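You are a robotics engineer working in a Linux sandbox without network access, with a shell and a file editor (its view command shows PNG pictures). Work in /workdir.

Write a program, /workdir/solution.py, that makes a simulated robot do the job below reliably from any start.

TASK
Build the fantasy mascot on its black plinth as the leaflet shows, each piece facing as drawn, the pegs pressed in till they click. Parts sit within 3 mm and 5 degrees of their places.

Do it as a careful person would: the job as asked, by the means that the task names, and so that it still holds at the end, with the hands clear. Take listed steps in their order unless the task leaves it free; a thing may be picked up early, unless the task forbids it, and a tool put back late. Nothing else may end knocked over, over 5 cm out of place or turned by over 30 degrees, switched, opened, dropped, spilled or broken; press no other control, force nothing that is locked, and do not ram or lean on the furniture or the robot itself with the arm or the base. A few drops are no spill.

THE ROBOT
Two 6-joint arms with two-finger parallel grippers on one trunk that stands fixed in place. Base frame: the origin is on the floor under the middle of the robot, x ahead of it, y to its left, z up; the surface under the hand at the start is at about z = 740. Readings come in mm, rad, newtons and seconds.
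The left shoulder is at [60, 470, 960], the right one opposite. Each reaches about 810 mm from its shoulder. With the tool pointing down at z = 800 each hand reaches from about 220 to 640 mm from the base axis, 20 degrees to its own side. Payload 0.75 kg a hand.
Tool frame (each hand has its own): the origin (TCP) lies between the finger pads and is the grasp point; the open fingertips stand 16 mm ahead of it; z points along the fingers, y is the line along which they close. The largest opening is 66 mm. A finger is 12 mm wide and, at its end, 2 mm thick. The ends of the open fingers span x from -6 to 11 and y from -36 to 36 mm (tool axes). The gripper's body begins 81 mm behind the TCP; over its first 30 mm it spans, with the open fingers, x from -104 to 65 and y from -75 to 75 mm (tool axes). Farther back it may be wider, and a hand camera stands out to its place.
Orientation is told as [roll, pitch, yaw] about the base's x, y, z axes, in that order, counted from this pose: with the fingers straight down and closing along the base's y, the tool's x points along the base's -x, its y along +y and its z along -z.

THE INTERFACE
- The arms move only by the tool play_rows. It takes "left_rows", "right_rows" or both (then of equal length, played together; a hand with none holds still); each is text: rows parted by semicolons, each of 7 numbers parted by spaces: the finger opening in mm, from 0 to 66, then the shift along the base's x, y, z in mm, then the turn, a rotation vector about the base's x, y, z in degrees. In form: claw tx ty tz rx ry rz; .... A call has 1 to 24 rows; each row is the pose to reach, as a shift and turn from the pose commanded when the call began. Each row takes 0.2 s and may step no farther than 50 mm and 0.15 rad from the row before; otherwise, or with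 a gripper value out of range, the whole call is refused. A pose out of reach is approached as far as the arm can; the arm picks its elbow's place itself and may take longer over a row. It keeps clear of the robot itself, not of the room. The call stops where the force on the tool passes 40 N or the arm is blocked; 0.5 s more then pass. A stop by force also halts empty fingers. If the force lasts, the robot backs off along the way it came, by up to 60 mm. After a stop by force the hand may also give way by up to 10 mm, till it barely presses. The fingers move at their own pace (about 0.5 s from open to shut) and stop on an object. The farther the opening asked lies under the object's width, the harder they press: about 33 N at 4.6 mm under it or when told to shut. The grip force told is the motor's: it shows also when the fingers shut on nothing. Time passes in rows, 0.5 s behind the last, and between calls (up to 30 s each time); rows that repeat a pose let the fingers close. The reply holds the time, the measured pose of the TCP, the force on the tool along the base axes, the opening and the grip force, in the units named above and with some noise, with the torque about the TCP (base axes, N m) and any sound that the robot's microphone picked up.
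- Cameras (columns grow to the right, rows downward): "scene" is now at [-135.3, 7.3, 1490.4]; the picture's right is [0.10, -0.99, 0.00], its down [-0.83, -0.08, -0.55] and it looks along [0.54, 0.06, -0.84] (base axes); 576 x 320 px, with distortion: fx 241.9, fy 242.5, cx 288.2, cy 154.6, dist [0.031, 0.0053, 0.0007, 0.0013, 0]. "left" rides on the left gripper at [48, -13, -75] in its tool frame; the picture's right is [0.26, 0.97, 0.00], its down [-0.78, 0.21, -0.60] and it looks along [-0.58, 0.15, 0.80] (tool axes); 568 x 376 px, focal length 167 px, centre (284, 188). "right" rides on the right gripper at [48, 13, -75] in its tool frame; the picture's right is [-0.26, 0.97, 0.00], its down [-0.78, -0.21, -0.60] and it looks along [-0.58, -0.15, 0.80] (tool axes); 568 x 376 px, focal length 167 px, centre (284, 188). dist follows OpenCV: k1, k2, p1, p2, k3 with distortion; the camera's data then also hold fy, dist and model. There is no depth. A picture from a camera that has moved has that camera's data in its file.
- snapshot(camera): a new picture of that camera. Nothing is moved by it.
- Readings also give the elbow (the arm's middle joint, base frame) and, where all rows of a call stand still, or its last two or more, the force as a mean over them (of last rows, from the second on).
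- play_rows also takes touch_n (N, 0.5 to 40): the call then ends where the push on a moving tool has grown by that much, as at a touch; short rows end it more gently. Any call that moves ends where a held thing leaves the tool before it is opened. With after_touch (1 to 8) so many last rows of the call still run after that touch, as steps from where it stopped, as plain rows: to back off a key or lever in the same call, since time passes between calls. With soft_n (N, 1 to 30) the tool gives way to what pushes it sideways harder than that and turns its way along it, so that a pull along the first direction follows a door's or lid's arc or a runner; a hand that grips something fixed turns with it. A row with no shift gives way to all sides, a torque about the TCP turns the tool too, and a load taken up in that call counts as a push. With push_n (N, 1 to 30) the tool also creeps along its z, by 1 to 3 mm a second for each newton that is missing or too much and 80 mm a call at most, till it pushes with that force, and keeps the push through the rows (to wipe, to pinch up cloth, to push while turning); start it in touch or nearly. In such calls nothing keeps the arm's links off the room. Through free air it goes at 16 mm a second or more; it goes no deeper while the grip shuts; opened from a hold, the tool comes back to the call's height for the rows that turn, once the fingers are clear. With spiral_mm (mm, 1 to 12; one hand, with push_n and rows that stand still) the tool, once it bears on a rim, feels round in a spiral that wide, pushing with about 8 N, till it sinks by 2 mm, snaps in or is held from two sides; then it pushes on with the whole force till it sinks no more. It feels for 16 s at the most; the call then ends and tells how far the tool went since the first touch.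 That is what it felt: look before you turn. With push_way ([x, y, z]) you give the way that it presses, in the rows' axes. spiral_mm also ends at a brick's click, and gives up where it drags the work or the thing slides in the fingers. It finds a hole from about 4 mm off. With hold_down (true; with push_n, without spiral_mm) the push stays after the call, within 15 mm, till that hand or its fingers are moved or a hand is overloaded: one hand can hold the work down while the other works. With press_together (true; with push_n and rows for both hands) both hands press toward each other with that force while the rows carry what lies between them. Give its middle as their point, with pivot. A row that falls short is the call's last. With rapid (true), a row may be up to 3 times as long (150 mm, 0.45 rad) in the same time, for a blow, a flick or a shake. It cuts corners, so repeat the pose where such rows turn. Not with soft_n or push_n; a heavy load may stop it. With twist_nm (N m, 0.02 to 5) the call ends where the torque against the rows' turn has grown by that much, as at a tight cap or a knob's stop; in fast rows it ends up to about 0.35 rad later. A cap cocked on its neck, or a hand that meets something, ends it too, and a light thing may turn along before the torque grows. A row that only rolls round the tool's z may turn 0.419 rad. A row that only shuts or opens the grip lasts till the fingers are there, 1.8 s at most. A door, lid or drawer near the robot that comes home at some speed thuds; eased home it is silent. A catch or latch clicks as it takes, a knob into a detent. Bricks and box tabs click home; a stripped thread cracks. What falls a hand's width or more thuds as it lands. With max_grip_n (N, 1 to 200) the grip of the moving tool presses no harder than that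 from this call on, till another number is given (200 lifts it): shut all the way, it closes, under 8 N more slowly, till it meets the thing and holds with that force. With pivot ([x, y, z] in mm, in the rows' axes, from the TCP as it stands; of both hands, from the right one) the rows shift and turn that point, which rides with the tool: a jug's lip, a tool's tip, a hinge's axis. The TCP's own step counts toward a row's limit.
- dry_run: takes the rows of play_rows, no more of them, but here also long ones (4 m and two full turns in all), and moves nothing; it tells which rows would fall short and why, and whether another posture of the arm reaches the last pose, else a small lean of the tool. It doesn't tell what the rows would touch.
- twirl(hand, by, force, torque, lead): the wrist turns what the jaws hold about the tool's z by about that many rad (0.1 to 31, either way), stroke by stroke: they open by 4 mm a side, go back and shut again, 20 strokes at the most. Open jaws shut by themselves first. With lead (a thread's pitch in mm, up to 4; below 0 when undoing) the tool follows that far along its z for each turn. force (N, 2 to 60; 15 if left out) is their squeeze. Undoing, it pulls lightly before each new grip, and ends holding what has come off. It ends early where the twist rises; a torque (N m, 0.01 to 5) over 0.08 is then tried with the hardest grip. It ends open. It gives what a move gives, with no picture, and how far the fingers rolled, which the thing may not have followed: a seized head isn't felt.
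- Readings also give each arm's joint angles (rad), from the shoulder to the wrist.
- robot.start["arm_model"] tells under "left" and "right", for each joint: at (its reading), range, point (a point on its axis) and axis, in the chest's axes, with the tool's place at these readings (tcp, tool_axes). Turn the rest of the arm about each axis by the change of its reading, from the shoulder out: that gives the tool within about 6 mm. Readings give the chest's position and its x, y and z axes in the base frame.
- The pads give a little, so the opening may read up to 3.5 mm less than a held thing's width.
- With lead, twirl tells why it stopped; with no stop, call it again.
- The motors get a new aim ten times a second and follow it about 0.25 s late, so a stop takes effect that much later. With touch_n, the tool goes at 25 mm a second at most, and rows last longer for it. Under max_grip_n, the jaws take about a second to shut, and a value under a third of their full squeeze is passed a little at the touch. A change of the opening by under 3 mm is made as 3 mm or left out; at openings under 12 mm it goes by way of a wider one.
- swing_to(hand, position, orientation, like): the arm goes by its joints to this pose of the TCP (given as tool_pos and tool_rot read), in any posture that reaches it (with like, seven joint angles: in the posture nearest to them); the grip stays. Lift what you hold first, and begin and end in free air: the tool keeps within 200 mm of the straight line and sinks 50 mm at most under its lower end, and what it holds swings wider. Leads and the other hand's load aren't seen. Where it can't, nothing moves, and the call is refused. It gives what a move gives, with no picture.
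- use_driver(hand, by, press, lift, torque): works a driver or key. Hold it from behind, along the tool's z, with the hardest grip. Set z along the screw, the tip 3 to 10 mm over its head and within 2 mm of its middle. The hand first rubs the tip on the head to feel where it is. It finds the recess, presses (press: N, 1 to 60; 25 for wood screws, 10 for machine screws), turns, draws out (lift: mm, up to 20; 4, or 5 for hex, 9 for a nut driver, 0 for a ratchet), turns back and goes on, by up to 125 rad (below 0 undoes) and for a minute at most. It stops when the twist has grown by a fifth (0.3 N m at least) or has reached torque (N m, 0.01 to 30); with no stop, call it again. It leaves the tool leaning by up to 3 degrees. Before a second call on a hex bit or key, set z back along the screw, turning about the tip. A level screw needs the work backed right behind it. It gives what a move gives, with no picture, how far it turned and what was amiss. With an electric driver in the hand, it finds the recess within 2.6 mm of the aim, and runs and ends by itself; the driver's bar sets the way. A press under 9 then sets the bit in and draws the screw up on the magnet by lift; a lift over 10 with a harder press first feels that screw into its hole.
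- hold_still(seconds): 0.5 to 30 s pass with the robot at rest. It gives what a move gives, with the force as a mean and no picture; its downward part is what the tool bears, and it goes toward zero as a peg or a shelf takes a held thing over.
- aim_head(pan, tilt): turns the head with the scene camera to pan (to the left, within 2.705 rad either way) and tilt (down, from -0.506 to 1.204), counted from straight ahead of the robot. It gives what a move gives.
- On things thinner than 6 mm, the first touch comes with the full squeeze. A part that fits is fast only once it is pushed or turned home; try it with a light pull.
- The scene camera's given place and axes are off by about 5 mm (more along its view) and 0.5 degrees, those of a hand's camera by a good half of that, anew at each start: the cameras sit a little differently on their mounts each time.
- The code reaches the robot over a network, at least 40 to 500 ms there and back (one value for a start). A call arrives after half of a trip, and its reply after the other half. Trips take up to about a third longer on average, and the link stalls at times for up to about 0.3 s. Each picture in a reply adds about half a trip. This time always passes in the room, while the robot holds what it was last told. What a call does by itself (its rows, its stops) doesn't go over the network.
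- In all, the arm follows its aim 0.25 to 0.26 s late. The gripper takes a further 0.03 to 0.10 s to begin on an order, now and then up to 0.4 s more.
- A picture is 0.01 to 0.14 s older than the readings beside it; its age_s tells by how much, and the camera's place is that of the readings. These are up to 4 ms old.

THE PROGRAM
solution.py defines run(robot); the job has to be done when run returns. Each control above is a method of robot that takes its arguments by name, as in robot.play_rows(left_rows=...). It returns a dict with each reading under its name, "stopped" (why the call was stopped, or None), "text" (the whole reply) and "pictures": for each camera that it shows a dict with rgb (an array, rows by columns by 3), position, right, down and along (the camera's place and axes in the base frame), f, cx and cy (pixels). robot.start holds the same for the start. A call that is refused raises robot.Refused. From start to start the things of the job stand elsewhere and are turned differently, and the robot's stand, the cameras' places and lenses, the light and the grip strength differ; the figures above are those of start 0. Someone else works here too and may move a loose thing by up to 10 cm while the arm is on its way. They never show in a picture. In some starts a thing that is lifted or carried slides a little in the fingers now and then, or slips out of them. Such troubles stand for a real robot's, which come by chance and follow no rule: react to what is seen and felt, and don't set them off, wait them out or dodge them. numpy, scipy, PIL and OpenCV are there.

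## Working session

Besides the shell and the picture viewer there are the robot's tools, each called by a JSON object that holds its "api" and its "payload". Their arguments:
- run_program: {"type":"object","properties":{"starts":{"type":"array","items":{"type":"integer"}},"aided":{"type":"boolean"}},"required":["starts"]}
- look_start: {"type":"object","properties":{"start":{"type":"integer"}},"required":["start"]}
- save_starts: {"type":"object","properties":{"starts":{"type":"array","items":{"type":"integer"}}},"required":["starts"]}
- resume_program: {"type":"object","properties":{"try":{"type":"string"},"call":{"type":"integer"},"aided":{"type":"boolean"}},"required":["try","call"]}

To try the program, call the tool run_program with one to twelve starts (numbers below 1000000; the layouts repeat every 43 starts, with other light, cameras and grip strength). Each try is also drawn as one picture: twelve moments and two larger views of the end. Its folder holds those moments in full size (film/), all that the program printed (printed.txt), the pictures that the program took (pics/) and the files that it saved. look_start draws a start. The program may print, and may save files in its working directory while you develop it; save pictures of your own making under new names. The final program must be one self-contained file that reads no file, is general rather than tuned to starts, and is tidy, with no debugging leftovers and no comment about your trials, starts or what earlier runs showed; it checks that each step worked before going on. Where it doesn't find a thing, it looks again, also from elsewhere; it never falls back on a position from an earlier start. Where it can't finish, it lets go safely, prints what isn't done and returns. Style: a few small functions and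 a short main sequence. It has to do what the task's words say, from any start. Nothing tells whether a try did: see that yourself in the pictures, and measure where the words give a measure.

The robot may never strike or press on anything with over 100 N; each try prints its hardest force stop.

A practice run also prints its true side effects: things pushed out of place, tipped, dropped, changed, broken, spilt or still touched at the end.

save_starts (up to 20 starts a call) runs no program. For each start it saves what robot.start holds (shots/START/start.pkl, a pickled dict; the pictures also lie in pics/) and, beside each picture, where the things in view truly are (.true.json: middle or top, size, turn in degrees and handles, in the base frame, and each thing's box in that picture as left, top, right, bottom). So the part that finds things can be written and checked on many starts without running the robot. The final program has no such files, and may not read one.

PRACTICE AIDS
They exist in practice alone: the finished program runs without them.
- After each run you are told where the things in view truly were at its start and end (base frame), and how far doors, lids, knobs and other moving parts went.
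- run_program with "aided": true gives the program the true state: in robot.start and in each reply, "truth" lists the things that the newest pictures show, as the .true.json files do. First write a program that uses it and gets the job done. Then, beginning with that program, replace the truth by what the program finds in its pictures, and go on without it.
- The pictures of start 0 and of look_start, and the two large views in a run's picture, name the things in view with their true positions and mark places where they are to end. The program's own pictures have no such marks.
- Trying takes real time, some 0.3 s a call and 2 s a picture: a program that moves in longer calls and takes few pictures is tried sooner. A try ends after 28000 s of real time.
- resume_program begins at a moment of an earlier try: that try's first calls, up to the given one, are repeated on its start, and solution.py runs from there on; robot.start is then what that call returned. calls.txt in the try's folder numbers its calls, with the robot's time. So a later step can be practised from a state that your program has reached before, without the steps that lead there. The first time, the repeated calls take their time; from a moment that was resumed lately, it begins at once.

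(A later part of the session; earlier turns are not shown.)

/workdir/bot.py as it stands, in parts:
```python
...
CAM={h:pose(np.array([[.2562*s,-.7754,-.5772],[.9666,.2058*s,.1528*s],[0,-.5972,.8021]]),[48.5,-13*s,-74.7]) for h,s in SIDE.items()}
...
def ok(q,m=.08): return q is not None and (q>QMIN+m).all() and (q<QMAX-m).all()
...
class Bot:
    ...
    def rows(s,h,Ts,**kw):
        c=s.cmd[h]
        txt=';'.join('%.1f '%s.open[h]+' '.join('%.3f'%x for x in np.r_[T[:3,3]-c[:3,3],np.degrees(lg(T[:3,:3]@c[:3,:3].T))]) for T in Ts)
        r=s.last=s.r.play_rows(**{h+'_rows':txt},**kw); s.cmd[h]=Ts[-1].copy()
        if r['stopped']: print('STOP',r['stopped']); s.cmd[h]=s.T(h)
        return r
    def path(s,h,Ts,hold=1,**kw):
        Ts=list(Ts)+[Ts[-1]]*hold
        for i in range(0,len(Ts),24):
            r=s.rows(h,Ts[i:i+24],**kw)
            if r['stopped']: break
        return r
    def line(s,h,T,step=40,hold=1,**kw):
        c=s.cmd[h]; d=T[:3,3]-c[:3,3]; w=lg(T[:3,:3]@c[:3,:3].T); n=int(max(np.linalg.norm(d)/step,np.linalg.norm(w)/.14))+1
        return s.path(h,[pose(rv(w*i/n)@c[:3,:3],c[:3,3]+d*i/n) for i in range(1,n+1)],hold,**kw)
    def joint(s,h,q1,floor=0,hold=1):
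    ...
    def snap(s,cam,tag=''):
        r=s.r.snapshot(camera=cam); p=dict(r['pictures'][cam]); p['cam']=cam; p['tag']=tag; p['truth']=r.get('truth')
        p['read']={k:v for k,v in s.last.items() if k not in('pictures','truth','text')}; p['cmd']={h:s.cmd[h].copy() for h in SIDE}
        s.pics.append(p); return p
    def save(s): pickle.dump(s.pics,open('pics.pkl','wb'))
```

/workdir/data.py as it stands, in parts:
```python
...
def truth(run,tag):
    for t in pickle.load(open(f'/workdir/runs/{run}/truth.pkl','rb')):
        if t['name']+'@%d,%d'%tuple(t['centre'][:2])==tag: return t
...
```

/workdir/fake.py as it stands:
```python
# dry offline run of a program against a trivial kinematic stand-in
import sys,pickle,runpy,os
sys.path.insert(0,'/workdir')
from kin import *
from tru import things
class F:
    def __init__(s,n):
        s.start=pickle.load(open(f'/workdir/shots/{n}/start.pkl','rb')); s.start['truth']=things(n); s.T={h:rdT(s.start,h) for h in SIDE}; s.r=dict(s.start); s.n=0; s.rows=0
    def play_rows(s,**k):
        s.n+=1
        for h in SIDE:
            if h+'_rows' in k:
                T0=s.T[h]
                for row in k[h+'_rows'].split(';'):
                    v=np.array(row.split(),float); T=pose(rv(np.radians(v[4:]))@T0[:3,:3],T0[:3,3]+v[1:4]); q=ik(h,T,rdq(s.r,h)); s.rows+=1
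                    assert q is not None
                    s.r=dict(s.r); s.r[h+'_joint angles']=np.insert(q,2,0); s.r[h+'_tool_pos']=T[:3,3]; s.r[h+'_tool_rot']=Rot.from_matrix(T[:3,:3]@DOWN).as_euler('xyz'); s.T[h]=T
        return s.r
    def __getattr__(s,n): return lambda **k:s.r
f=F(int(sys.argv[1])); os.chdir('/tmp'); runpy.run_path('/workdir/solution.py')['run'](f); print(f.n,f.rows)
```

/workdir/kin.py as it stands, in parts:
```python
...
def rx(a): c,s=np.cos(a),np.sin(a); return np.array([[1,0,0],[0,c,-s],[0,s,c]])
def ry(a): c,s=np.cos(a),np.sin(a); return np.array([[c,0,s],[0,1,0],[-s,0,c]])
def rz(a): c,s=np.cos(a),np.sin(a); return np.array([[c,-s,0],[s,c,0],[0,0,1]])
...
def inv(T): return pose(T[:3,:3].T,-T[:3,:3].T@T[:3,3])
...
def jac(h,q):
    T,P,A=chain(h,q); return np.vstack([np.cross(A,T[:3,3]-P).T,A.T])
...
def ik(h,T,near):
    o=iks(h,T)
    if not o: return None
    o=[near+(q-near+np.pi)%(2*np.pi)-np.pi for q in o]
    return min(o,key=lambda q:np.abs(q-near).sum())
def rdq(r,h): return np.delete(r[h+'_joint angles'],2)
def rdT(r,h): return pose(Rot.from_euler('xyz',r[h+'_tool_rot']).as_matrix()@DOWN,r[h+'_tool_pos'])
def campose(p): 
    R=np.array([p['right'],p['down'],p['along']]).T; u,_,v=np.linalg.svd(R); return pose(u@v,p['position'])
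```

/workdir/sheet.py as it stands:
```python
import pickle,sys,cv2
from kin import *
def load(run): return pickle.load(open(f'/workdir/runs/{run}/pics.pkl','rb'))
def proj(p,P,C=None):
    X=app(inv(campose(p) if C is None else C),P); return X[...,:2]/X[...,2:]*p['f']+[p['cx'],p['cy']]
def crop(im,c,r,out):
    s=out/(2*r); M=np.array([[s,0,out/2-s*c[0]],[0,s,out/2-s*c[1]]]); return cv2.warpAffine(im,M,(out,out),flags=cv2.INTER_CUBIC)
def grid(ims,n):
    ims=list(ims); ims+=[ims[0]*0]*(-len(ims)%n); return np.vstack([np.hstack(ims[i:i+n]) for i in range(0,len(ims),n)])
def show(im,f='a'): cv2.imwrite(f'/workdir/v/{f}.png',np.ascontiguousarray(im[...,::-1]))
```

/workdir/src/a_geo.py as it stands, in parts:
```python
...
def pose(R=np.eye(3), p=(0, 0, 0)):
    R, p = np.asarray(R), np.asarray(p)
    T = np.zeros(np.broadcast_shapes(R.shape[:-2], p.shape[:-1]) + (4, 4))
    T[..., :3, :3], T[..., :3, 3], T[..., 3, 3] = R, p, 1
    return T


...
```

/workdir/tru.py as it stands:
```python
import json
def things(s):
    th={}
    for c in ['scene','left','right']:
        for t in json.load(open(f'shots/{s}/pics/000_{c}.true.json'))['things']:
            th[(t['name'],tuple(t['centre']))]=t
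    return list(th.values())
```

```bash
cd /workdir; export OMP_NUM_THREADS=1 OPENBLAS_NUM_THREADS=1
cat > t.py <<'E'
from kin import *
import pickle
np.set_printoptions(precision=1,suppress=True,linewidth=200)
L=pickle.load(open('runs/006_start0/log.pkl','rb'));h='left'
qc=[];qr=[];tau=[];qt=[]
for c,r in L:
    q=rdq(r,h);qc.append(ik(h,c[h],q));qr.append(q);qt.append(ik(h,rdT(r,h),q));J=jac(h,q);J[:3]/=1000;tau.append(J.T@np.r_[r[h+'_ft_force'],r[h+'_moment']])
qc,qr,tau,qt=map(np.array,(qc,qr,tau,qt))
for blk in(0,1):
  for j in range(6):
    s=slice(1+73*blk+12*j,2+73*blk+12*j+12);print('j',j,'cmd',(qc[s,j]-qc[s,j][0])*1e3,'\n    got',(qt[s,j]-qc[s,j][0])*1e3,' others sd',(np.diff(qt[s],axis=0).std(0)*1e3))
e=qc-qt
for j in range(6): print(j,'kp',np.polyfit(e[1:,j],-tau[1:,j],1).round(2),'corr %.2f'%np.corrcoef(e[1:,j],-tau[1:,j])[0,1])
print(L[5][1]['text'])
E
python t.py
```

```text
j 0 cmd [ 0.  3.  6.  9. 12. 15. 18. 15. 12.  9.  6.  3.  0.] 
    got [ 4.7  8.2  4.9  5.3 11.7 12.3 17.8 16.7  6.  -0.3 -0.4 -0.  -0.5]  others sd [ 4.5  0.6  0.9  7.7  1.8 12.5]
j 1 cmd [ 0.  3.  6.  9. 12. 15. 18. 15. 12.  9.  6.  3.  0.] 
    got [-18.1 -18.5 -18.9 -13.2 -10.1 -10.9 -10.7  -8.   -7.6  -7.4  -7.3  -9.2 -10.7]  others sd [2.5 2.1 0.7 6.  3.  8.3]
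j 2 cmd [ 0.  3.  6.  9. 12. 15. 18. 15. 12.  9.  6.  3.  0.] 
    got [ 0.1 -0.6  3.6  5.9 10.3 13.2 18.  18.1 18.4 18.7 13.4  8.7  6.8]  others sd [1.8 1.3 3.2 3.4 2.5 5.3]
j 3 cmd [ 0. 10. 20. 30. 40. 50. 60. 50. 40. 30. 20. 10.  0.] 
    got [19.6 24.8 34.9 45.4 54.4 60.2 78.2 72.8 73.4 51.1 50.  34.3 26. ]  others sd [ 2.2  0.8  0.7 11.2  1.4  6.4]
j 4 cmd [ 0. 10. 20. 30. 40. 50. 60. 50. 40. 30. 20. 10.  0.] 
    got [ 9.5 15.1 23.8 35.2 43.3 48.2 69.1 59.2 50.2 35.6 33.7 17.4  9.1]  others sd [ 1.8  0.9  0.8  5.4 11.2  8.1]
j 5 cmd [ 0. 10. 20. 30. 40. 50. 60. 50. 40. 30. 20. 10. -0.] 
    got [-13.3 -11.3  -5.9  -6.4   8.2  15.1  21.8  28.7  25.9  -2.8   0.2 -12.9 -13.4]  others sd [ 1.9  0.6  1.1  5.5  5.4 10.8]
j 0 cmd [ 0.  6. 12. 18. 24. 30. 36. 30. 24. 18. 12.  6.  0.] 
    got [-5.5 -3.2  4.7 11.3 18.  26.  26.6 26.3 20.1 12.9  4.3  0.5 -1.1]  others sd [5.8 0.8 0.7 2.8 2.5 4.6]
j 1 cmd [ 0.  6. 12. 18. 24. 30. 36. 30. 24. 18. 12.  6. -0.] 
    got [-18.5 -14.6  -9.4  -4.1   3.9   3.9  11.6  11.4  11.4  10.7   7.9   2.   -2.1]  others sd [0.8 4.4 1.1 2.4 2.  4.2]
j 2 cmd [ 0.  6. 12. 18. 24. 30. 36. 30. 24. 18. 12.  6. -0.] 
    got [ 8.5 13.9 14.8 22.3 24.2 31.  38.8 38.2 37.3 29.7 27.3 16.5 15.1]  others sd [1.7 1.4 5.6 2.  2.6 5. ]
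j 3 cmd [  0.  20.  40.  60.  80. 100. 120. 100.  80.  60.  40.  20.   0.] 
    got [  2.1  19.9  40.3  62.2  83.2  92.9 114.3 108.1  84.1  67.1  45.8  26.5   3.2]  others sd [ 1.   0.7  0.9 19.3  1.6  5.2]
j 4 cmd [  0.  20.  40.  60.  80. 100. 120. 100.  80.  60.  40.  20.   0.] 
    got [  8.8  26.4  41.   61.9  86.9  99.3 122.6 112.6  92.7  67.6  55.3  32.4  14.6]  others sd [ 0.9  0.7  0.9  1.3 19.1  3.9]
j 5 cmd [  0.  20.  40.  60.  80. 100. 120. 100.  80.  60.  40.  20.   0.] 
    got [  8.3  26.8  55.3  57.5  87.6 100.  131.4 110.6  88.1  68.7  48.5  28.   14.6]  others sd [ 0.9  0.5  0.9  2.3  1.5 21.5]
0 kp [16.3 -0.1] corr 0.12
1 kp [36.5 -0.7] corr 0.50
2 kp [101.6   0.9] corr 0.51
3 kp [4.9 0.1] corr 0.23
4 kp [-12.    0.1] corr -0.11
5 kp [-0.5  0. ] corr -0.12
t: 7.0
left_tool_pos: [300.0, 314.8, 956.8]
left_tool_rot: [-0.312, -0.541, 0.271]
left_ft_force: [3.3, -3.9, -0.3]
left_moment: [0.07, -0.04, 0.03]
left_opening: 66.1
left_grasp_force: 0.1
left_joint angles: [0.757, -0.499, 0.0, 2.525, -0.475, 0.606, 1.264]
left_elbow: [-6.1, 533.0, 1252.1]
right_tool_pos: [500.5, -315.0, 880.1]
right_tool_rot: [0.29, 0.058, 0.162]
right_ft_force: [-9.3, -1.8, 1.0]
right_moment: [-0.07, -0.1, 0.0]
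right_opening: 66.1
right_grasp_force: 0.1
right_joint angles: [0.215, 0.506, 0.0, 1.484, 0.312, 1.211, -0.059]
right_elbow: [253.0, -427.9, 1193.1]
left joints allow a turn about the tool's z of: [4.189, -1.745]
right joints allow a turn about the tool's z of: [2.967, -2.967]
chest position: [-0.0, -0.1, 959.9]
chest axes: [[1.0, 0.0, 0.0], [0.0, 1.0, 0.0], [0.0, 0.0, 1.0]]
head pan, tilt: [0.101, 0.991]
```

```bash
cd /workdir; export OMP_NUM_THREADS=1 OPENBLAS_NUM_THREADS=1
python - <<'E'
import pickle
for t in pickle.load(open('runs/008_start0/truth.pkl','rb')): print(t['name'],t['centre'],t['size'],t['yaw'],t['tilt'])
E
cat > solution.py <<'E'
import sys; sys.path.insert(0,'/workdir')
from bot import *
def run(robot):
    b=Bot(robot);log=[];h='left'
    def note(tag): log.append((tag,b.cmd[h].copy(),{k:v for k,v in b.last.items() if k!='pictures'}))
    b.joint('right',ik('right',pose(DOWN,[330,-480,1020]),b.q('right')))
    b.joint(h,ik(h,pose(rz(-.8)@ry(-.7)@DOWN,[460,0,900]),b.q(h)));note('go')
    for i in range(10): b.last=robot.hold_still(seconds=.5);note('still')
    for i in range(10): b.rows(h,[b.cmd[h]]);note('zero1')
    for i in range(10): b.rows(h,[b.cmd[h]]*5);note('zero5')
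    for i in range(12): b.line(h,pose(p=[0,0,15*(-1)**i])@b.cmd[h],step=3,hold=1);note('updown')
    for i in range(12): b.line(h,pose(p=[0,0,15*(-1)**i])@b.cmd[h],step=16,hold=0);note('updownfast')
    for i in range(12): b.line(h,pose(p=[0,0,15*(-1)**i])@b.cmd[h],step=16,hold=0,touch_n=10);note('touch')
    for i in range(6): p=b.snap(h);log.append(('snap',campose(p),None))
    # leaflet
    for y,z in((100,930),(0,930),(0,840),(100,840)):
        C=pose(np.array([[0,0,1.],[1,0,0],[0,1,0]]),[600,y,z]);C=C@pose(rx(-.3));T=C@inv(CAM[h]);q=ik(h,T,b.q(h))
        if ok(q) and z>900: b.joint(h,q);b.snap(h,'leaf')
    b.open[h]=0
    for R,p in((rz(-.5)@ry(-.7)@DOWN,[330,540,790]),(rz(-.5)@ry(-.7)@rz(1.57)@DOWN,[330,540,790]),(rz(.5)@ry(-.6)@DOWN,[560,600,790])):
        b.line(h,pose(p=[0,0,80])@b.cmd[h]);b.joint(h,ik(h,pose(R,p),b.q(h)),floor=800*0);note('go')
        for i in range(40):
            r=b.line(h,pose(p=[0,0,-4])@b.cmd[h],hold=1);note('press')
            if r['stopped'] or r['left_ft_force'][2]>25: break
        for i in range(6): r=b.line(h,pose(p=[0,0,5])@b.cmd[h],hold=1);note('back')
    b.line(h,pose(p=[0,0,80])@b.cmd[h])
    pickle.dump(log,open('log.pkl','wb'));b.save()
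E
timeout 60 python fake.py 0
```

```text
mascot plinth [465.0, -20.0, 751.0] [210.0, 110.0, 22.0] -90.0 0
mascot body [329.0, 87.0, 773.0] [170.0, 58.0, 66.0] 78.0 0
front leg [600.0, 235.0, 749.0] [32.0, 18.0, 82.0] -2.0 90
front leg [289.0, 241.0, 749.0] [32.0, 18.0, 82.0] 121.0 90
big hind leg [445.0, 363.0, 750.0] [43.0, 20.0, 82.0] 91.0 89
big hind leg [581.0, -99.0, 750.0] [43.0, 20.0, 82.0] -99.0 89
back spine [379.0, -188.0, 771.0] [18.0, 9.0, 44.0] -95.0 1
back spine [376.0, -230.0, 771.0] [18.0, 9.0, 44.0] 85.0 1
back spine [373.0, -275.0, 771.0] [18.0, 9.0, 44.0] -5.0 1
back spine [368.0, -320.0, 771.0] [18.0, 9.0, 44.0] -95.0 1
back spine [364.0, -361.0, 771.0] [18.0, 9.0, 44.0] 85.0 1
ruffed neck [520.0, 482.0, 757.0] [38.0, 42.0, 68.0] 104.0 59
curved tail [594.0, 50.0, 748.0] [38.0, 18.0, 92.0] 87.0 93
left wing [468.0, -438.0, 754.0] [75.0, 41.0, 111.0] -52.0 89
right wing [666.0, -242.0, 747.0] [75.0, 41.0, 111.0] 178.0 112
mascot head [319.0, 326.0, 761.0] [87.0, 50.0, 43.0] 117.0 0
tail flame [324.0, -45.0, 747.0] [31.0, 16.0, 48.0] -110.0 94
left horn [592.0, -444.0, 744.0] [27.0, 20.0, 63.0] 120.0 100
204 532
```

{"api": "run_program", "payload": {"starts": [0]}}

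```text
start 0: the program ran to its end; ended at 179 s after 138 calls; force stops 0; side effects: none; picture: runs/010_start0/film.png
truly, at the start (base frame, mm): mascot plinth middle [465.0, -20.0, 751.0], turned -90.0 degrees; mascot body middle [329.0, 87.0, 773.0], turned 78.0 degrees; front leg middle [600.0, 235.0, 749.0], turned -2.0 degrees; front leg middle [289.0, 241.0, 749.0], turned 121.0 degrees; big hind leg middle [445.0, 363.0, 750.0], turned 91.0 degrees; big hind leg middle [581.0, -99.0, 750.0], turned -99.0 degrees; back spine middle [379.0, -188.0, 771.0], turned -95.0 degrees; back spine middle [376.0, -230.0, 771.0], turned 85.0 degrees; back spine middle [373.0, -275.0, 771.0], turned -5.0 degrees; back spine middle [368.0, -320.0, 771.0], turned -95.0 degrees; back spine middle [364.0, -361.0, 771.0], turned 85.0 degrees; ruffed neck middle [520.0, 482.0, 757.0], turned 104.0 degrees; curved tail middle [594.0, 50.0, 748.0], turned 87.0 degrees; left wing middle [468.0, -438.0, 754.0], turned -52.0 degrees; right wing middle [666.0, -242.0, 747.0], turned 178.0 degrees; mascot head middle [319.0, 326.0, 761.0], turned 117.0 degrees
truly, at the end (base frame, mm): mascot plinth middle [465.0, -20.0, 751.0], turned -90.0 degrees; mascot body middle [329.0, 87.0, 773.0], turned 78.0 degrees; front leg middle [600.0, 235.0, 749.0], turned -2.0 degrees; front leg middle [289.0, 241.0, 749.0], turned 121.0 degrees; big hind leg middle [445.0, 363.0, 750.0], turned 91.0 degrees; big hind leg middle [581.0, -99.0, 750.0], turned -99.0 degrees; back spine middle [379.0, -188.0, 771.0], turned -95.0 degrees; back spine middle [376.0, -230.0, 771.0], turned 85.0 degrees; back spine middle [373.0, -275.0, 771.0], turned -5.0 degrees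; back spine middle [368.0, -320.0, 771.0], turned -95.0 degrees; back spine middle [364.0, -361.0, 771.0], turned 85.0 degrees; ruffed neck middle [520.0, 482.0, 757.0], turned 104.0 degrees; curved tail middle [594.0, 50.0, 748.0], turned 87.0 degrees; left wing middle [468.0, -438.0, 754.0], turned -52.0 degrees; right wing middle [666.0, -242.0, 747.0], turned 178.0 degrees; mascot head middle [319.0, 326.0, 761.0], turned 117.0 degrees
```

```bash
cd /workdir; export OMP_NUM_THREADS=1 OPENBLAS_NUM_THREADS=1
cat > t.py <<'E'
from sheet import *
np.set_printoptions(precision=1,suppress=True,linewidth=200)
L=pickle.load(open('runs/010_start0/log.pkl','rb'));h='left';last=None
for tag,c,r in L:
    if r is None: print(tag,c[:3,3]);continue
    q=rdq(r,h);qc=ik(h,c,q);T=rdT(r,h);J=jac(h,q);J[:3]/=1000;tau=J.T@np.r_[r[h+'_ft_force'],r[h+'_moment']]
    if tag=='press' and r[h+'_tool_pos'][2]>765: continue
    print(tag[:6].ljust(6),'%.1f'%r['t'],'z%.0f'%T[2,3],T[:3,3]-c[:3,3],(ik(h,T,q)-qc)*1e3,np.array(r[h+'_ft_force']),tau if tag in('press','back') else '',r['stopped'] or '')
P=load('010_start0');show(np.vstack([cv2.resize(p['rgb'][::-1,::-1],None,fx=2.5,fy=2.5,interpolation=cv2.INTER_CUBIC) for p in P if p['tag']=='leaf']))
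E
python t.py
```

```text
go     5.2 z902 [-0.3 -0.8  2.2] [ -5.4  -0.4 -10.5  49.7  14.8 -50. ] [0.4 0.2 3.3]  
still  6.4 z902 [-0.4 -0.7  1.8] [ -5.4  -0.3  -9.2  49.5  13.5 -49.7] [-0.1 -1.7  3.7]  
still  7.5 z901 [-0.5 -0.7  1.4] [ -5.2   0.1  -8.4  49.1  12.3 -49.2] [-0.7 -1.6  3.8]  
still  8.8 z901 [-0.6 -0.6  1. ] [ -5.3   0.8  -9.2  49.7  14.3 -49.7] [1.1 0.  3. ]  
still  9.9 z901 [-0.7 -0.4  0.7] [ -4.7   0.6  -7.8  45.   13.3 -44.3] [-0.6  0.2  2.1]  
still  11.1 z900 [-0.8 -0.3  0.3] [ -4.7   0.7  -6.5  44.8  12.  -44. ] [-0.7 -0.1  2.5]  
still  12.3 z900 [-0.7 -0.4 -0. ] [ -4.7   1.6  -7.   44.8  11.6 -44. ] [-0.8  1.2  2.9]  
still  13.5 z900 [-0.8 -0.3 -0.2] [ -4.9   2.   -8.   46.5  14.  -44.9] [-2.   0.5  1.5]  
still  14.7 z900 [-0.8 -0.2 -0.5] [ -5.    2.2  -7.2  46.5  13.  -45. ] [-0.1  0.5  2.6]  
still  15.9 z899 [-0.9 -0.1 -0.8] [ -5.    2.2  -6.1  46.3  11.9 -44.7] [-0.8 -0.4  2.4]  
still  17.1 z899 [-0.9  0.  -1. ] [ -5.1   2.2  -5.4  46.4  11.2 -44.9] [-0.6  1.1  1.6]  
zero1  18.0 z899 [-0.9  0.  -1.2] [ -6.    3.1  -7.1  52.8  13.7 -51.2] [-2.4  1.1  2.5]  
zero1  18.9 z899 [-1.   0.1 -1.3] [ -5.9   2.8  -6.1  52.6  13.1 -51.1] [-1.3  1.   1.8]  
zero1  19.8 z898 [-0.9  0.1 -1.5] [ -6.1   3.2  -6.3  52.8  12.8 -51.4] [-0.7  1.4  1.4]  
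zero1  20.7 z898 [-0.9  0.1 -1.6] [ -6.1   3.4  -6.2  52.8  12.5 -51.3] [-1.1  0.9  1.4]  
zero1  21.6 z898 [-0.9  0.2 -1.8] [ -6.2   3.4  -5.5  52.9  11.8 -51.5] [-0.8  0.   2.1]  
zero1  22.5 z898 [-0.9  0.2 -1.9] [ -6.2   3.6  -5.4  52.8  11.6 -51.4] [-0.5  1.7  1.5]  
zero1  23.4 z898 [-0.9  0.2 -2. ] [ -6.2   3.7  -5.3  52.8  11.3 -51.4] [-0.7  0.4  1.9]  
zero1  24.3 z898 [-0.9  0.2 -2.3] [ -5.9   4.5  -6.1  50.3  12.5 -48.9] [-1.3  1.4  1. ]  
zero1  25.2 z898 [-0.9  0.2 -2.4] [ -5.9   4.6  -6.   50.3  12.2 -48.8] [-2.1  0.8  2.4]  
zero1  26.1 z898 [-0.9  0.2 -2.5] [ -5.9   4.8  -5.9  50.2  12.  -48.8] [-2.2  0.4  1. ]  
zero5  27.8 z897 [-0.9  0.2 -2.7] [ -5.9   5.1  -5.7  50.1  11.5 -48.7] [-2.4  2.4  0.7]  
zero5  29.5 z897 [-0.9  0.2 -2.8] [ -5.9   5.2  -5.6  50.1  11.2 -48.6] [-2.2  2.3  1. ]  
zero5  31.2 z897 [-1.3  0.3 -2.8] [ -5.4   4.2  -3.7  49.3  10.4 -47.5] [-1.2  1.6  0.8]  
zero5  32.9 z897 [-1.3  0.4 -2.9] [ -5.5   4.1  -3.1  49.4   9.9 -47.7] [-1.7  2.7  1. ]  
zero5  34.6 z897 [-1.3  0.4 -3. ] [ -5.5   4.2  -3.   49.4   9.7 -47.6] [-1.4  1.5  0.2]  
zero5  36.4 z897 [-1.3  0.4 -3.1] [ -5.5   5.   -4.9  50.2  12.8 -48.4] [-1.2  1.3  0. ]  
zero5  38.0 z897 [-1.3  0.4 -3.3] [ -5.5   5.3  -4.7  50.1  12.3 -48.3] [-2.4  2.   1.7]  
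zero5  39.8 z897 [-1.   0.5 -3.3] [ -6.1   5.6  -5.4  51.   12.6 -49.6] [-1.4  1.4  2.2]  
zero5  41.5 z897 [-1.   0.5 -3.4] [ -6.1   5.8  -5.3  50.9  12.3 -49.6] [-0.8  0.9  0.4]  
zero5  43.2 z897 [-1.   0.5 -3.4] [ -6.1   5.8  -5.3  50.9  12.3 -49.6] [-1.5  1.6  0.4]  
updown 45.3 z894 [ -3.9   3.7 -20.8] [ -5.4  24.6  12.6  42.7   2.  -42.4] [ 2.4 -3.  -6.4]  
updown 47.4 z895 [-2.3  1.5 -5.4] [ -6.1   4.5   3.   54.1   8.2 -55.2] [ 3.9 -4.6  0.2]  
updown 49.5 z894 [ -4.2   4.2 -20.5] [ -5.6  23.   13.5  43.6   4.7 -43.4] [ 0.7 -1.3 -6.5]  
updown 51.6 z896 [-1.5  1.6 -4.1] [ -7.    3.1   2.1  52.7   7.6 -54.8] [ 4.  -4.3  2.3]  
updown 53.7 z894 [ -4.1   4.7 -21. ] [ -7.2  22.7  16.1  49.7   2.2 -49.9] [ 1.2 -1.5 -5.7]  
updown 55.8 z897 [-1.3  1.7 -3.4] [ -7.2   2.2   1.1  52.1   9.5 -51.4] [ 2.  -2.8  1.5]  
updown 57.9 z896 [ -3.7   4.4 -19.4] [ -6.6  21.3  13.5  44.6   4.4 -45.1] [-0.3 -0.2 -5.2]  
updown 60.0 z898 [-1.1  1.1 -1.5] [ -7.1   0.1  -0.2  53.5   8.8 -52.7] [ 3.7 -3.1  2.4]  
updown 62.1 z897 [ -3.    3.9 -18.2] [ -7.3  20.9  11.6  46.4   2.6 -45.7] [ 0.6 -0.2 -4.5]  
updown 64.2 z898 [-1.2  1.3 -2.1] [ -6.9   0.3   1.6  51.3   6.9 -52. ] [ 3.9 -4.   2.3]  
updown 66.3 z895 [ -4.2   4.7 -20. ] [ -7.   20.4  17.4  49.    1.2 -49.2] [ 1.  -0.6 -4.5]  
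updown 68.4 z898 [-1.3  1.5 -1.5] [ -7.   -1.3   2.2  51.6   7.9 -52.4] [-1.4  0.1  1.7]  
updown 69.3 z896 [ -3.6   4.6 -18.6] [ -7.8  19.2  15.3  49.9   2.4 -50.8] [-0.6 -1.4 -5. ]  
updown 70.2 z900 [-0.7  0.8 -0.1] [ -7.6  -1.3  -1.4  55.9   8.3 -57.6] [-0.4  1.1  3.2]  
updown 71.1 z897 [ -3.3   4.3 -18.4] [ -7.8  19.9  13.7  49.9   2.3 -50.8] [-0.4  1.1 -4.1]  
updown 72.0 z899 [-0.7  0.8 -0.8] [ -7.8  -0.3  -0.6  56.6   6.5 -57.6] [ 1.2 -2.   2.8]  
updown 72.9 z898 [ -2.8   3.6 -16.9] [ -7.1  19.2  11.2  45.7   1.7 -45.1] [-1.9  1.7 -4. ]  
updown 73.9 z901 [-0.   0.4  1.4] [ -7.4  -1.   -7.5  52.1  14.2 -52. ] [ 1.5 -3.5  2.8]  
updown 74.8 z899 [ -2.9   3.5 -16.3] [ -6.8  18.4  10.5  45.5   3.2 -44.8] [-0.8  1.4 -4.4]  
updown 75.7 z901 [-0.3  0.6  1.1] [ -7.5  -1.1  -7.2  54.2  15.9 -54.6] [ 2.  -2.8  2.1]  
updown 76.7 z898 [ -2.8   3.8 -16.5] [ -7.2  19.5   7.5  46.    9.1 -44.7] [ 0.4  0.9 -4.4]  
updown 77.5 z902 [-0.   0.2  2.2] [ -6.3  -1.6  -9.4  46.5  17.  -46.2] [-1.1  0.4  3.1]  
updown 78.5 z902 [ -1.5   2.  -12.9] [ -7.   19.3  -2.   46.5  11.9 -46.2] [-2.7  3.3 -2.5]  
updown 79.3 z901 [-0.4  0.8  0.9] [ -7.8  -1.8  -4.6  55.5  13.1 -56.9] [ 1.5 -2.6  3.6]  
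touch  80.7 z898 [ -3.    3.9 -17.1] [ -7.2  19.   11.4  46.4   3.6 -45.8] [-1.5  1.6 -4. ]  
touch  82.0 z899 [-0.9  1.3 -0.9] [ -7.2  -1.4   1.3  50.9   7.  -50.4] [ 1.9 -2.5  3.5]  
touch  83.3 z896 [ -3.9   4.8 -19.2] [ -7.1  18.6  18.9  45.7  -1.4 -44.8] [-1.2  0.1 -4.1]  
touch  84.6 z900 [-0.7  0.8 -0.3] [ -7.2  -1.   -1.2  53.2   7.9 -52.6] [ 0.6 -1.2  3. ]  
touch  85.9 z897 [ -3.6   4.5 -18.3] [ -7.1  18.7  15.5  46.3   1.9 -45.5] [-1.9  0.5 -4.7]  
touch  87.2 z897 [-2.   2.4 -3.3] [ -7.6  -2.    9.7  54.7   2.  -57. ] [ 3.  -2.4  1.1]  
touch  88.5 z895 [ -4.3   5.2 -19.9] [ -6.7  18.2  21.7  43.5  -2.7 -44. ] [-0.2  1.  -5.3]  
touch  89.8 z898 [-1.4  1.8 -1.5] [ -7.5  -2.5   5.   53.5   5.2 -52.9] [ 2.2 -2.9  3.4]  
touch  91.1 z896 [ -4.    5.1 -19.5] [ -7.2  17.5  22.9  45.1  -6.3 -44.3] [-1.3  0.3 -4.8]  
touch  92.4 z898 [-1.7  2.1 -1.5] [ -7.4  -3.6   6.4  53.6   5.9 -53. ] [ 2.5 -3.1  2.5]  
touch  93.7 z898 [ -3.3   4.3 -17.2] [ -7.3  17.6  14.4  46.3   2.1 -45.7] [-1.1  2.5 -4.9]  
touch  95.0 z899 [-1.5  1.7 -0.7] [ -6.8  -3.    1.9  51.3  10.9 -50.6] [ 1.9 -2.6  3.1]  
snap [391.1  54.8 926.3]
snap [391.1  54.8 926.3]
snap [391.1  54.8 926.2]
snap [391.1  54.8 926.1]
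snap [391.   54.9 926. ]
snap [391.   54.9 926. ]
go     107.3 z794 [-1.6 -4.3  4.2] [  2.7 -20.   -0.1 -59.2  -7.7  72.8] [ 4.6  3.1 -6.6]  
press  116.1 z765 [-3.  -2.1  6.8] [-10.8 -32.2   3.7 -80.5  -0.8  79. ] [-2.4 -2.2  5.1] [ 0.5 -0.6  1.1 -0.4 -0.4 -0. ] 
press  117.2 z763 [-2.7 -1.5  9.2] [-19.4 -36.7   6.6 -83.2 -11.4  75.6] [-13.9  -1.1  26.7] [-0.6 -4.1  3.3 -0.9 -1.5  0. ] 
back   118.3 z764 [-2.8 -1.7  4.6] [-16.9 -16.    2.3 -63.7 -12.4  61.8] [-7.5 -0.4  6.8] [-0.4 -0.5  2.2 -0.5 -0.2  0.1] 
back   119.4 z766 [-3.5 -2.8  1.9] [-13.7  -5.8  -1.5 -67.5 -10.5  62.1] [ 1.1  0.8 -8.2] [-0.2  1.7 -0.   0.1  0.8  0.1] 
back   120.5 z772 [-1.8 -1.2  3.4] [-13.1 -11.7  -5.4 -70.6 -10.   68.9] [ 2.7  3.1 -9.5] [-0.7  1.6 -1.   0.4  1.1  0.1] 
back   121.6 z777 [-1.2 -0.8  3.3] [-12.8 -10.3  -8.6 -73.2 -11.4  69.4] [ 3.9  2.3 -8. ] [-0.4  1.1 -1.3  0.4  0.7  0.1] 
back   122.7 z783 [-1.8 -1.2  4.1] [-12.8 -14.9  -5.1 -72.2 -12.5  70.9] [ 3.6  3.7 -8.3] [-0.8  1.1 -1.5  0.5  0.9  0.1] 
back   123.8 z788 [-2.2 -1.8  3.9] [-12.7 -13.9  -4.8 -73.7 -15.1  68.4] [ 4.2  3.2 -7.7] [-0.6  1.  -1.5  0.5  0.8  0.1] 
go     128.4 z798 [0.2 1.8 7.5] [-13.7 -28.7   6.1 -18.4 -13.   13.2] [0.1 2.7 3.1]  
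press  137.3 z765 [-3.1 -2.5  7. ] [ -4.2 -33.3  21.7 -11.9  -3.9  22.1] [-3.2 -2.5  5.2] [ 0.5 -0.4  1.5 -0.5 -0.3 -0.1] 
press  138.4 z761 [-3.3 -2.8  7. ] [ -3.7 -32.9  23.2  -9.3  -4.2  19.3] [-2.4 -1.4  4.8] [ 0.3 -0.6  0.9 -0.4 -0.3 -0.1] 
press  139.5 z758 [-3.  -2.5  8.5] [-10.  -34.1  24.5 -12.9 -13.4  16.6] [-10.5  -1.2  19.7] [-0.2 -2.8  2.9 -0.9 -1.2  0. ] 
press  140.6 z758 [-2.9 -2.2 12.2] [-15.9 -47.2  28.8 -25.9 -18.7  26.2] [-15.6  -0.3  33.5] [-0.7 -5.4  3.6 -1.1 -2.3  0.1] 
back   141.7 z759 [-3.1 -2.4  7.6] [-12.5 -27.8  24.5  -6.3 -18.3  14.3] [-7.9 -1.4  7.7] [-0.2 -0.5  2.6 -0.6 -0.4  0.1] 
back   142.8 z760 [-4.1 -3.2  3.6] [ -8.6 -14.3  19.4  -6.2 -11.5  13.6] [-0.8 -0.4 -7.3] [-0.   1.9  0.9 -0.1  0.8  0.1] 
back   143.9 z765 [-2.9 -2.3  4.3] [ -6.7 -18.9  14.4 -15.8  -7.2  28.4] [-0.8 -0.3 -8. ] [-0.   2.1  0.9 -0.1  0.9  0. ] 
back   145.0 z771 [-1.4 -0.9  4.6] [ -8.6 -17.5  10.2 -13.6 -10.3  23.7] [ 1.6  2.3 -7.4] [-0.5  1.3 -0.6  0.3  0.8  0. ] 
back   146.1 z776 [-0.9 -0.7  5.1] [ -6.9 -20.6   8.5 -17.4  -8.4  28. ] [ 2.5  2.9 -7. ] [-0.6  1.  -1.   0.4  0.8  0.1] 
back   147.2 z781 [-1.4 -1.   4.7] [ -7.6 -19.2   9.6 -15.6  -9.5  23.8] [ 4.   3.  -8.5] [-0.6  1.2 -1.4  0.5  0.8  0.1] 
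go     151.0 z822 [-37.7  18.8  32. ] [-131.2 -160.1  202.3 -458.7 -240.   530.1] [-6.4 -1.6  3.6]  
press  168.1 z763 [-38.9  18.3  33.1] [ -129.5  -153.    220.5  1458.8  -334.4 -1401.4] [-9.8 -1.5  8.8] [-0.7 -2.1  1.9 -0.1  0.7 -0.1] 
press  169.2 z763 [-38.6  18.6  36.6] [ -128.8  -161.7   222.6  1521.9  -337.1 -1464.2] [-14.3  -2.9  17. ] [-0.7 -4.8  2.  -0.   0.7 -0.1] 
press  170.3 z762 [-38.   18.9  40.3] [ -129.   -170.1   225.9 -1570.9     4.7  1627.3] [-21.7  -6.6  28.5] [-0.2 -8.5  2.5  0.   0.7  0. ] 
back   171.4 z763 [-38.2  18.7  35.7] [ -129.5  -158.1   222.3  1502.2  -342.2 -1445. ] [-14.8  -5.   16.7] [ 0.1 -4.8  2.2  0.   0.5  0.1] 
back   172.5 z763 [-38.2  18.1  31. ] [ -128.   -145.9   218.4  1446.9  -338.4 -1388. ] [-6.8 -2.9  5.4] [ 0.3 -1.2  1.6  0.   0.4  0.1] 
back   173.6 z763 [-38.8  17.7  26.4] [ -128.3  -135.3   214.3  1373.5  -329.1 -1315.6] [ 3.2  1.2 -4. ] [-0.1  1.  -0.6  0.  -0.3  0. ] 
back   174.7 z764 [-40.6  17.4  22.2] [ -128.3  -128.4   211.8  1314.5  -312.  -1255.2] [ 3.9  0.5 -8.1] [0.3 3.  0.4 0.  0.2 0. ] 
back   175.8 z769 [-39.6  17.9  22.4] [ -128.8  -128.1   208.8  1246.6  -304.6 -1185. ] [ 6.5  3.6 -8.2] [-0.6  2.4 -1.  -0.  -0.3 -0.1] 
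back   176.9 z775 [-39.2  18.   23.4] [ -128.   -131.5   206.7  1190.   -290.9 -1125.1] [ 7.1  2.  -7.9] [ 0.1  2.2 -1.1  0.1 -0.4  0.1] 
```

View /workdir/v/a.png

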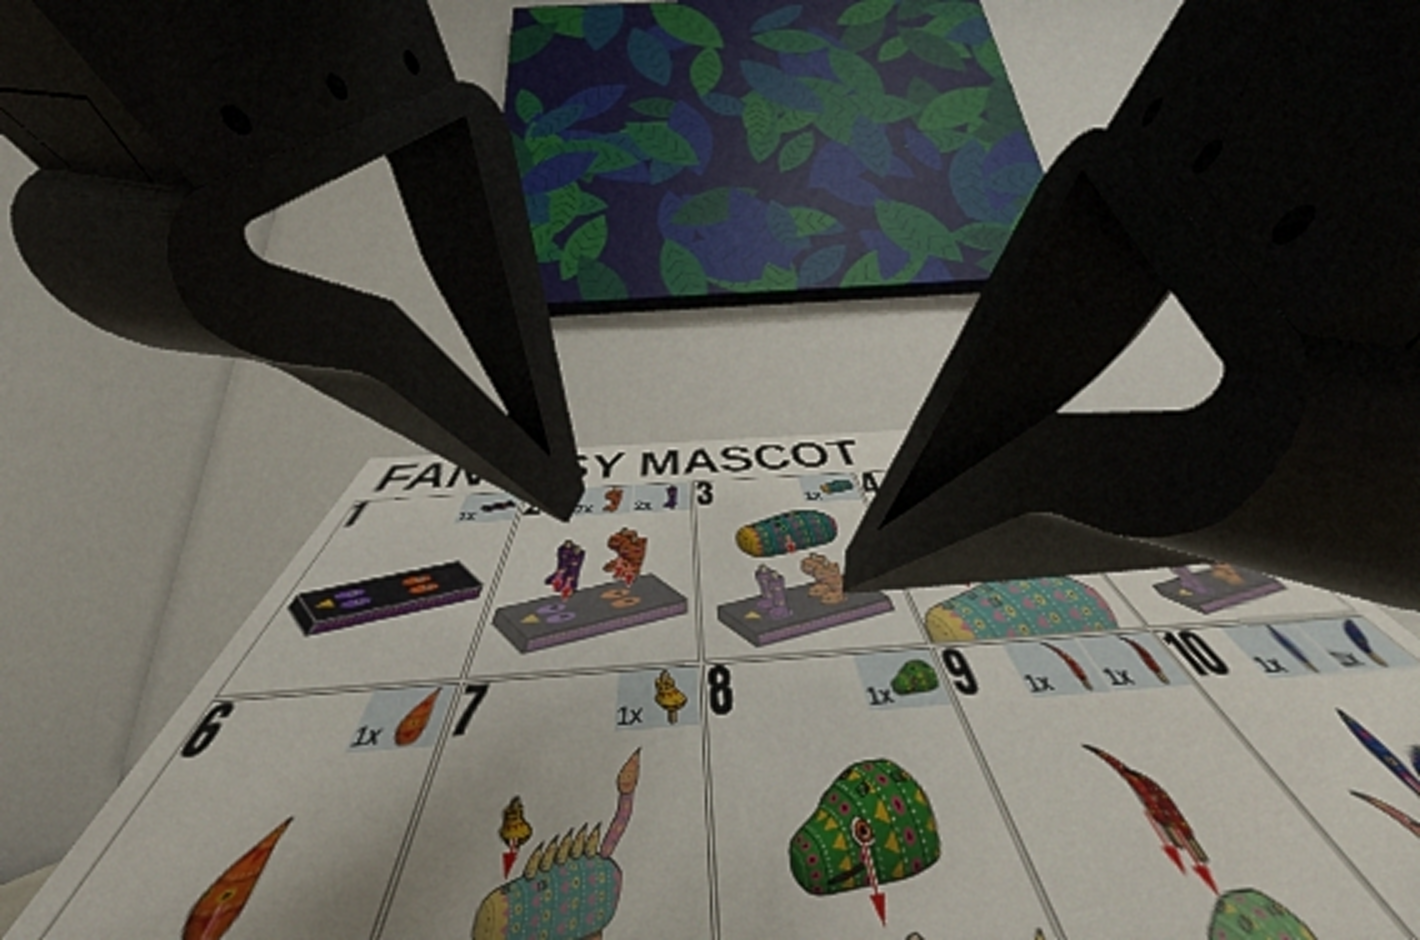

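```bash
cd /workdir; export OMP_NUM_THREADS=1 OPENBLAS_NUM_THREADS=1
python - <<'E'
import pickle,json,glob
from collections import Counter
for r in ['009_start8','009_start17']:
  for t in pickle.load(open(f'runs/{r}/truth.pkl','rb')):
    if not any(k in t['name'] for k in('leg','spine','wing','ear','horn','neck','tail','head','body')): print(r,t)
C=Counter();rows=[]
for s in range(45):
    for c in ['scene','left','right']:
        for t in json.load(open(f'shots/{s}/pics/000_{c}.true.json'))['things']:
            C[t['name']]+=1
            if 'leaf' in t['name'] or 'block' in t['name'] or 'cact' in t['name']: rows.append((t['name'],s,t['centre'],t['size'],t['yaw']))
print(C);print(sorted(set(map(str,rows))))
E
cat > t.py <<'E'
from sheet import *
ims=[]
for s in range(0,43):
    p=pickle.load(open(f'shots/{s}/start.pkl','rb'))['pictures']['scene'];im=p['rgb'][0:190,110:500].copy();cv2.putText(im,str(s),(3,185),0,.6,(255,255,0),2);ims.append(im)
show(grid(ims,5))
E
python t.py
```

```text
009_start8 {'name': 'mascot plinth', 'centre': [375.0, -85.0, 751.0], 'size': [210.0, 110.0, 22.0], 'yaw': -90.0, 'tilt': 0, 'foot_top_z': [740.0, 762.0]}
009_start8 {'name': 'small drying block', 'centre': [408.0, 173.0, 751.0], 'size': [210.0, 140.0, 22.0], 'yaw': -94.0, 'tilt': 0, 'foot_top_z': [740.0, 762.0]}
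009_start8 {'name': 'large drying block', 'centre': [381.0, -347.0, 751.0], 'size': [224.0, 220.0, 22.0], 'yaw': -91.0, 'tilt': 0, 'foot_top_z': [740.0, 762.0]}
009_start8 {'name': 'leaflet', 'centre': [670.0, -92.0, 873.0], 'size': [420.0, 193.0, 265.0], 'yaw': -91.0, 'tilt': 0, 'foot_top_z': [740.0, 1005.0]}
009_start8 {'name': 'cactus', 'centre': [865.0, -650.0, 820.0], 'size': [90.0, 88.0, 161.0], 'yaw': -70.0, 'tilt': 0, 'foot_top_z': [740.0, 901.0]}
009_start17 {'name': 'mascot plinth', 'centre': [454.0, 61.0, 751.0], 'size': [210.0, 110.0, 22.0], 'yaw': -86.0, 'tilt': 0, 'foot_top_z': [740.0, 762.0]}
009_start17 {'name': 'small drying block', 'centre': [505.0, 335.0, 751.0], 'size': [210.0, 140.0, 22.0], 'yaw': -90.0, 'tilt': 0, 'foot_top_z': [740.0, 762.0]}
009_start17 {'name': 'large drying block', 'centre': [470.0, -182.0, 751.0], 'size': [224.0, 220.0, 22.0], 'yaw': -90.0, 'tilt': 0, 'foot_top_z': [740.0, 762.0]}
009_start17 {'name': 'leaflet', 'centre': [787.0, 148.0, 873.0], 'size': [420.0, 193.0, 265.0], 'yaw': -87.0, 'tilt': 0, 'foot_top_z': [740.0, 1005.0]}
009_start17 {'name': 'cactus', 'centre': [965.0, -500.0, 820.0], 'size': [90.0, 88.0, 161.0], 'yaw': -70.0, 'tilt': 0, 'foot_top_z': [740.0, 901.0]}
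Counter({'back spine': 660, 'front leg': 270, 'big hind leg': 270, 'mascot plinth': 135, 'mascot body': 135, 'ruffed neck': 135, 'curved tail': 135, 'left wing': 135, 'right wing': 135, 'mascot head': 135, 'tail flame': 6, 'left horn': 6, 'left ear': 3})
[]
```

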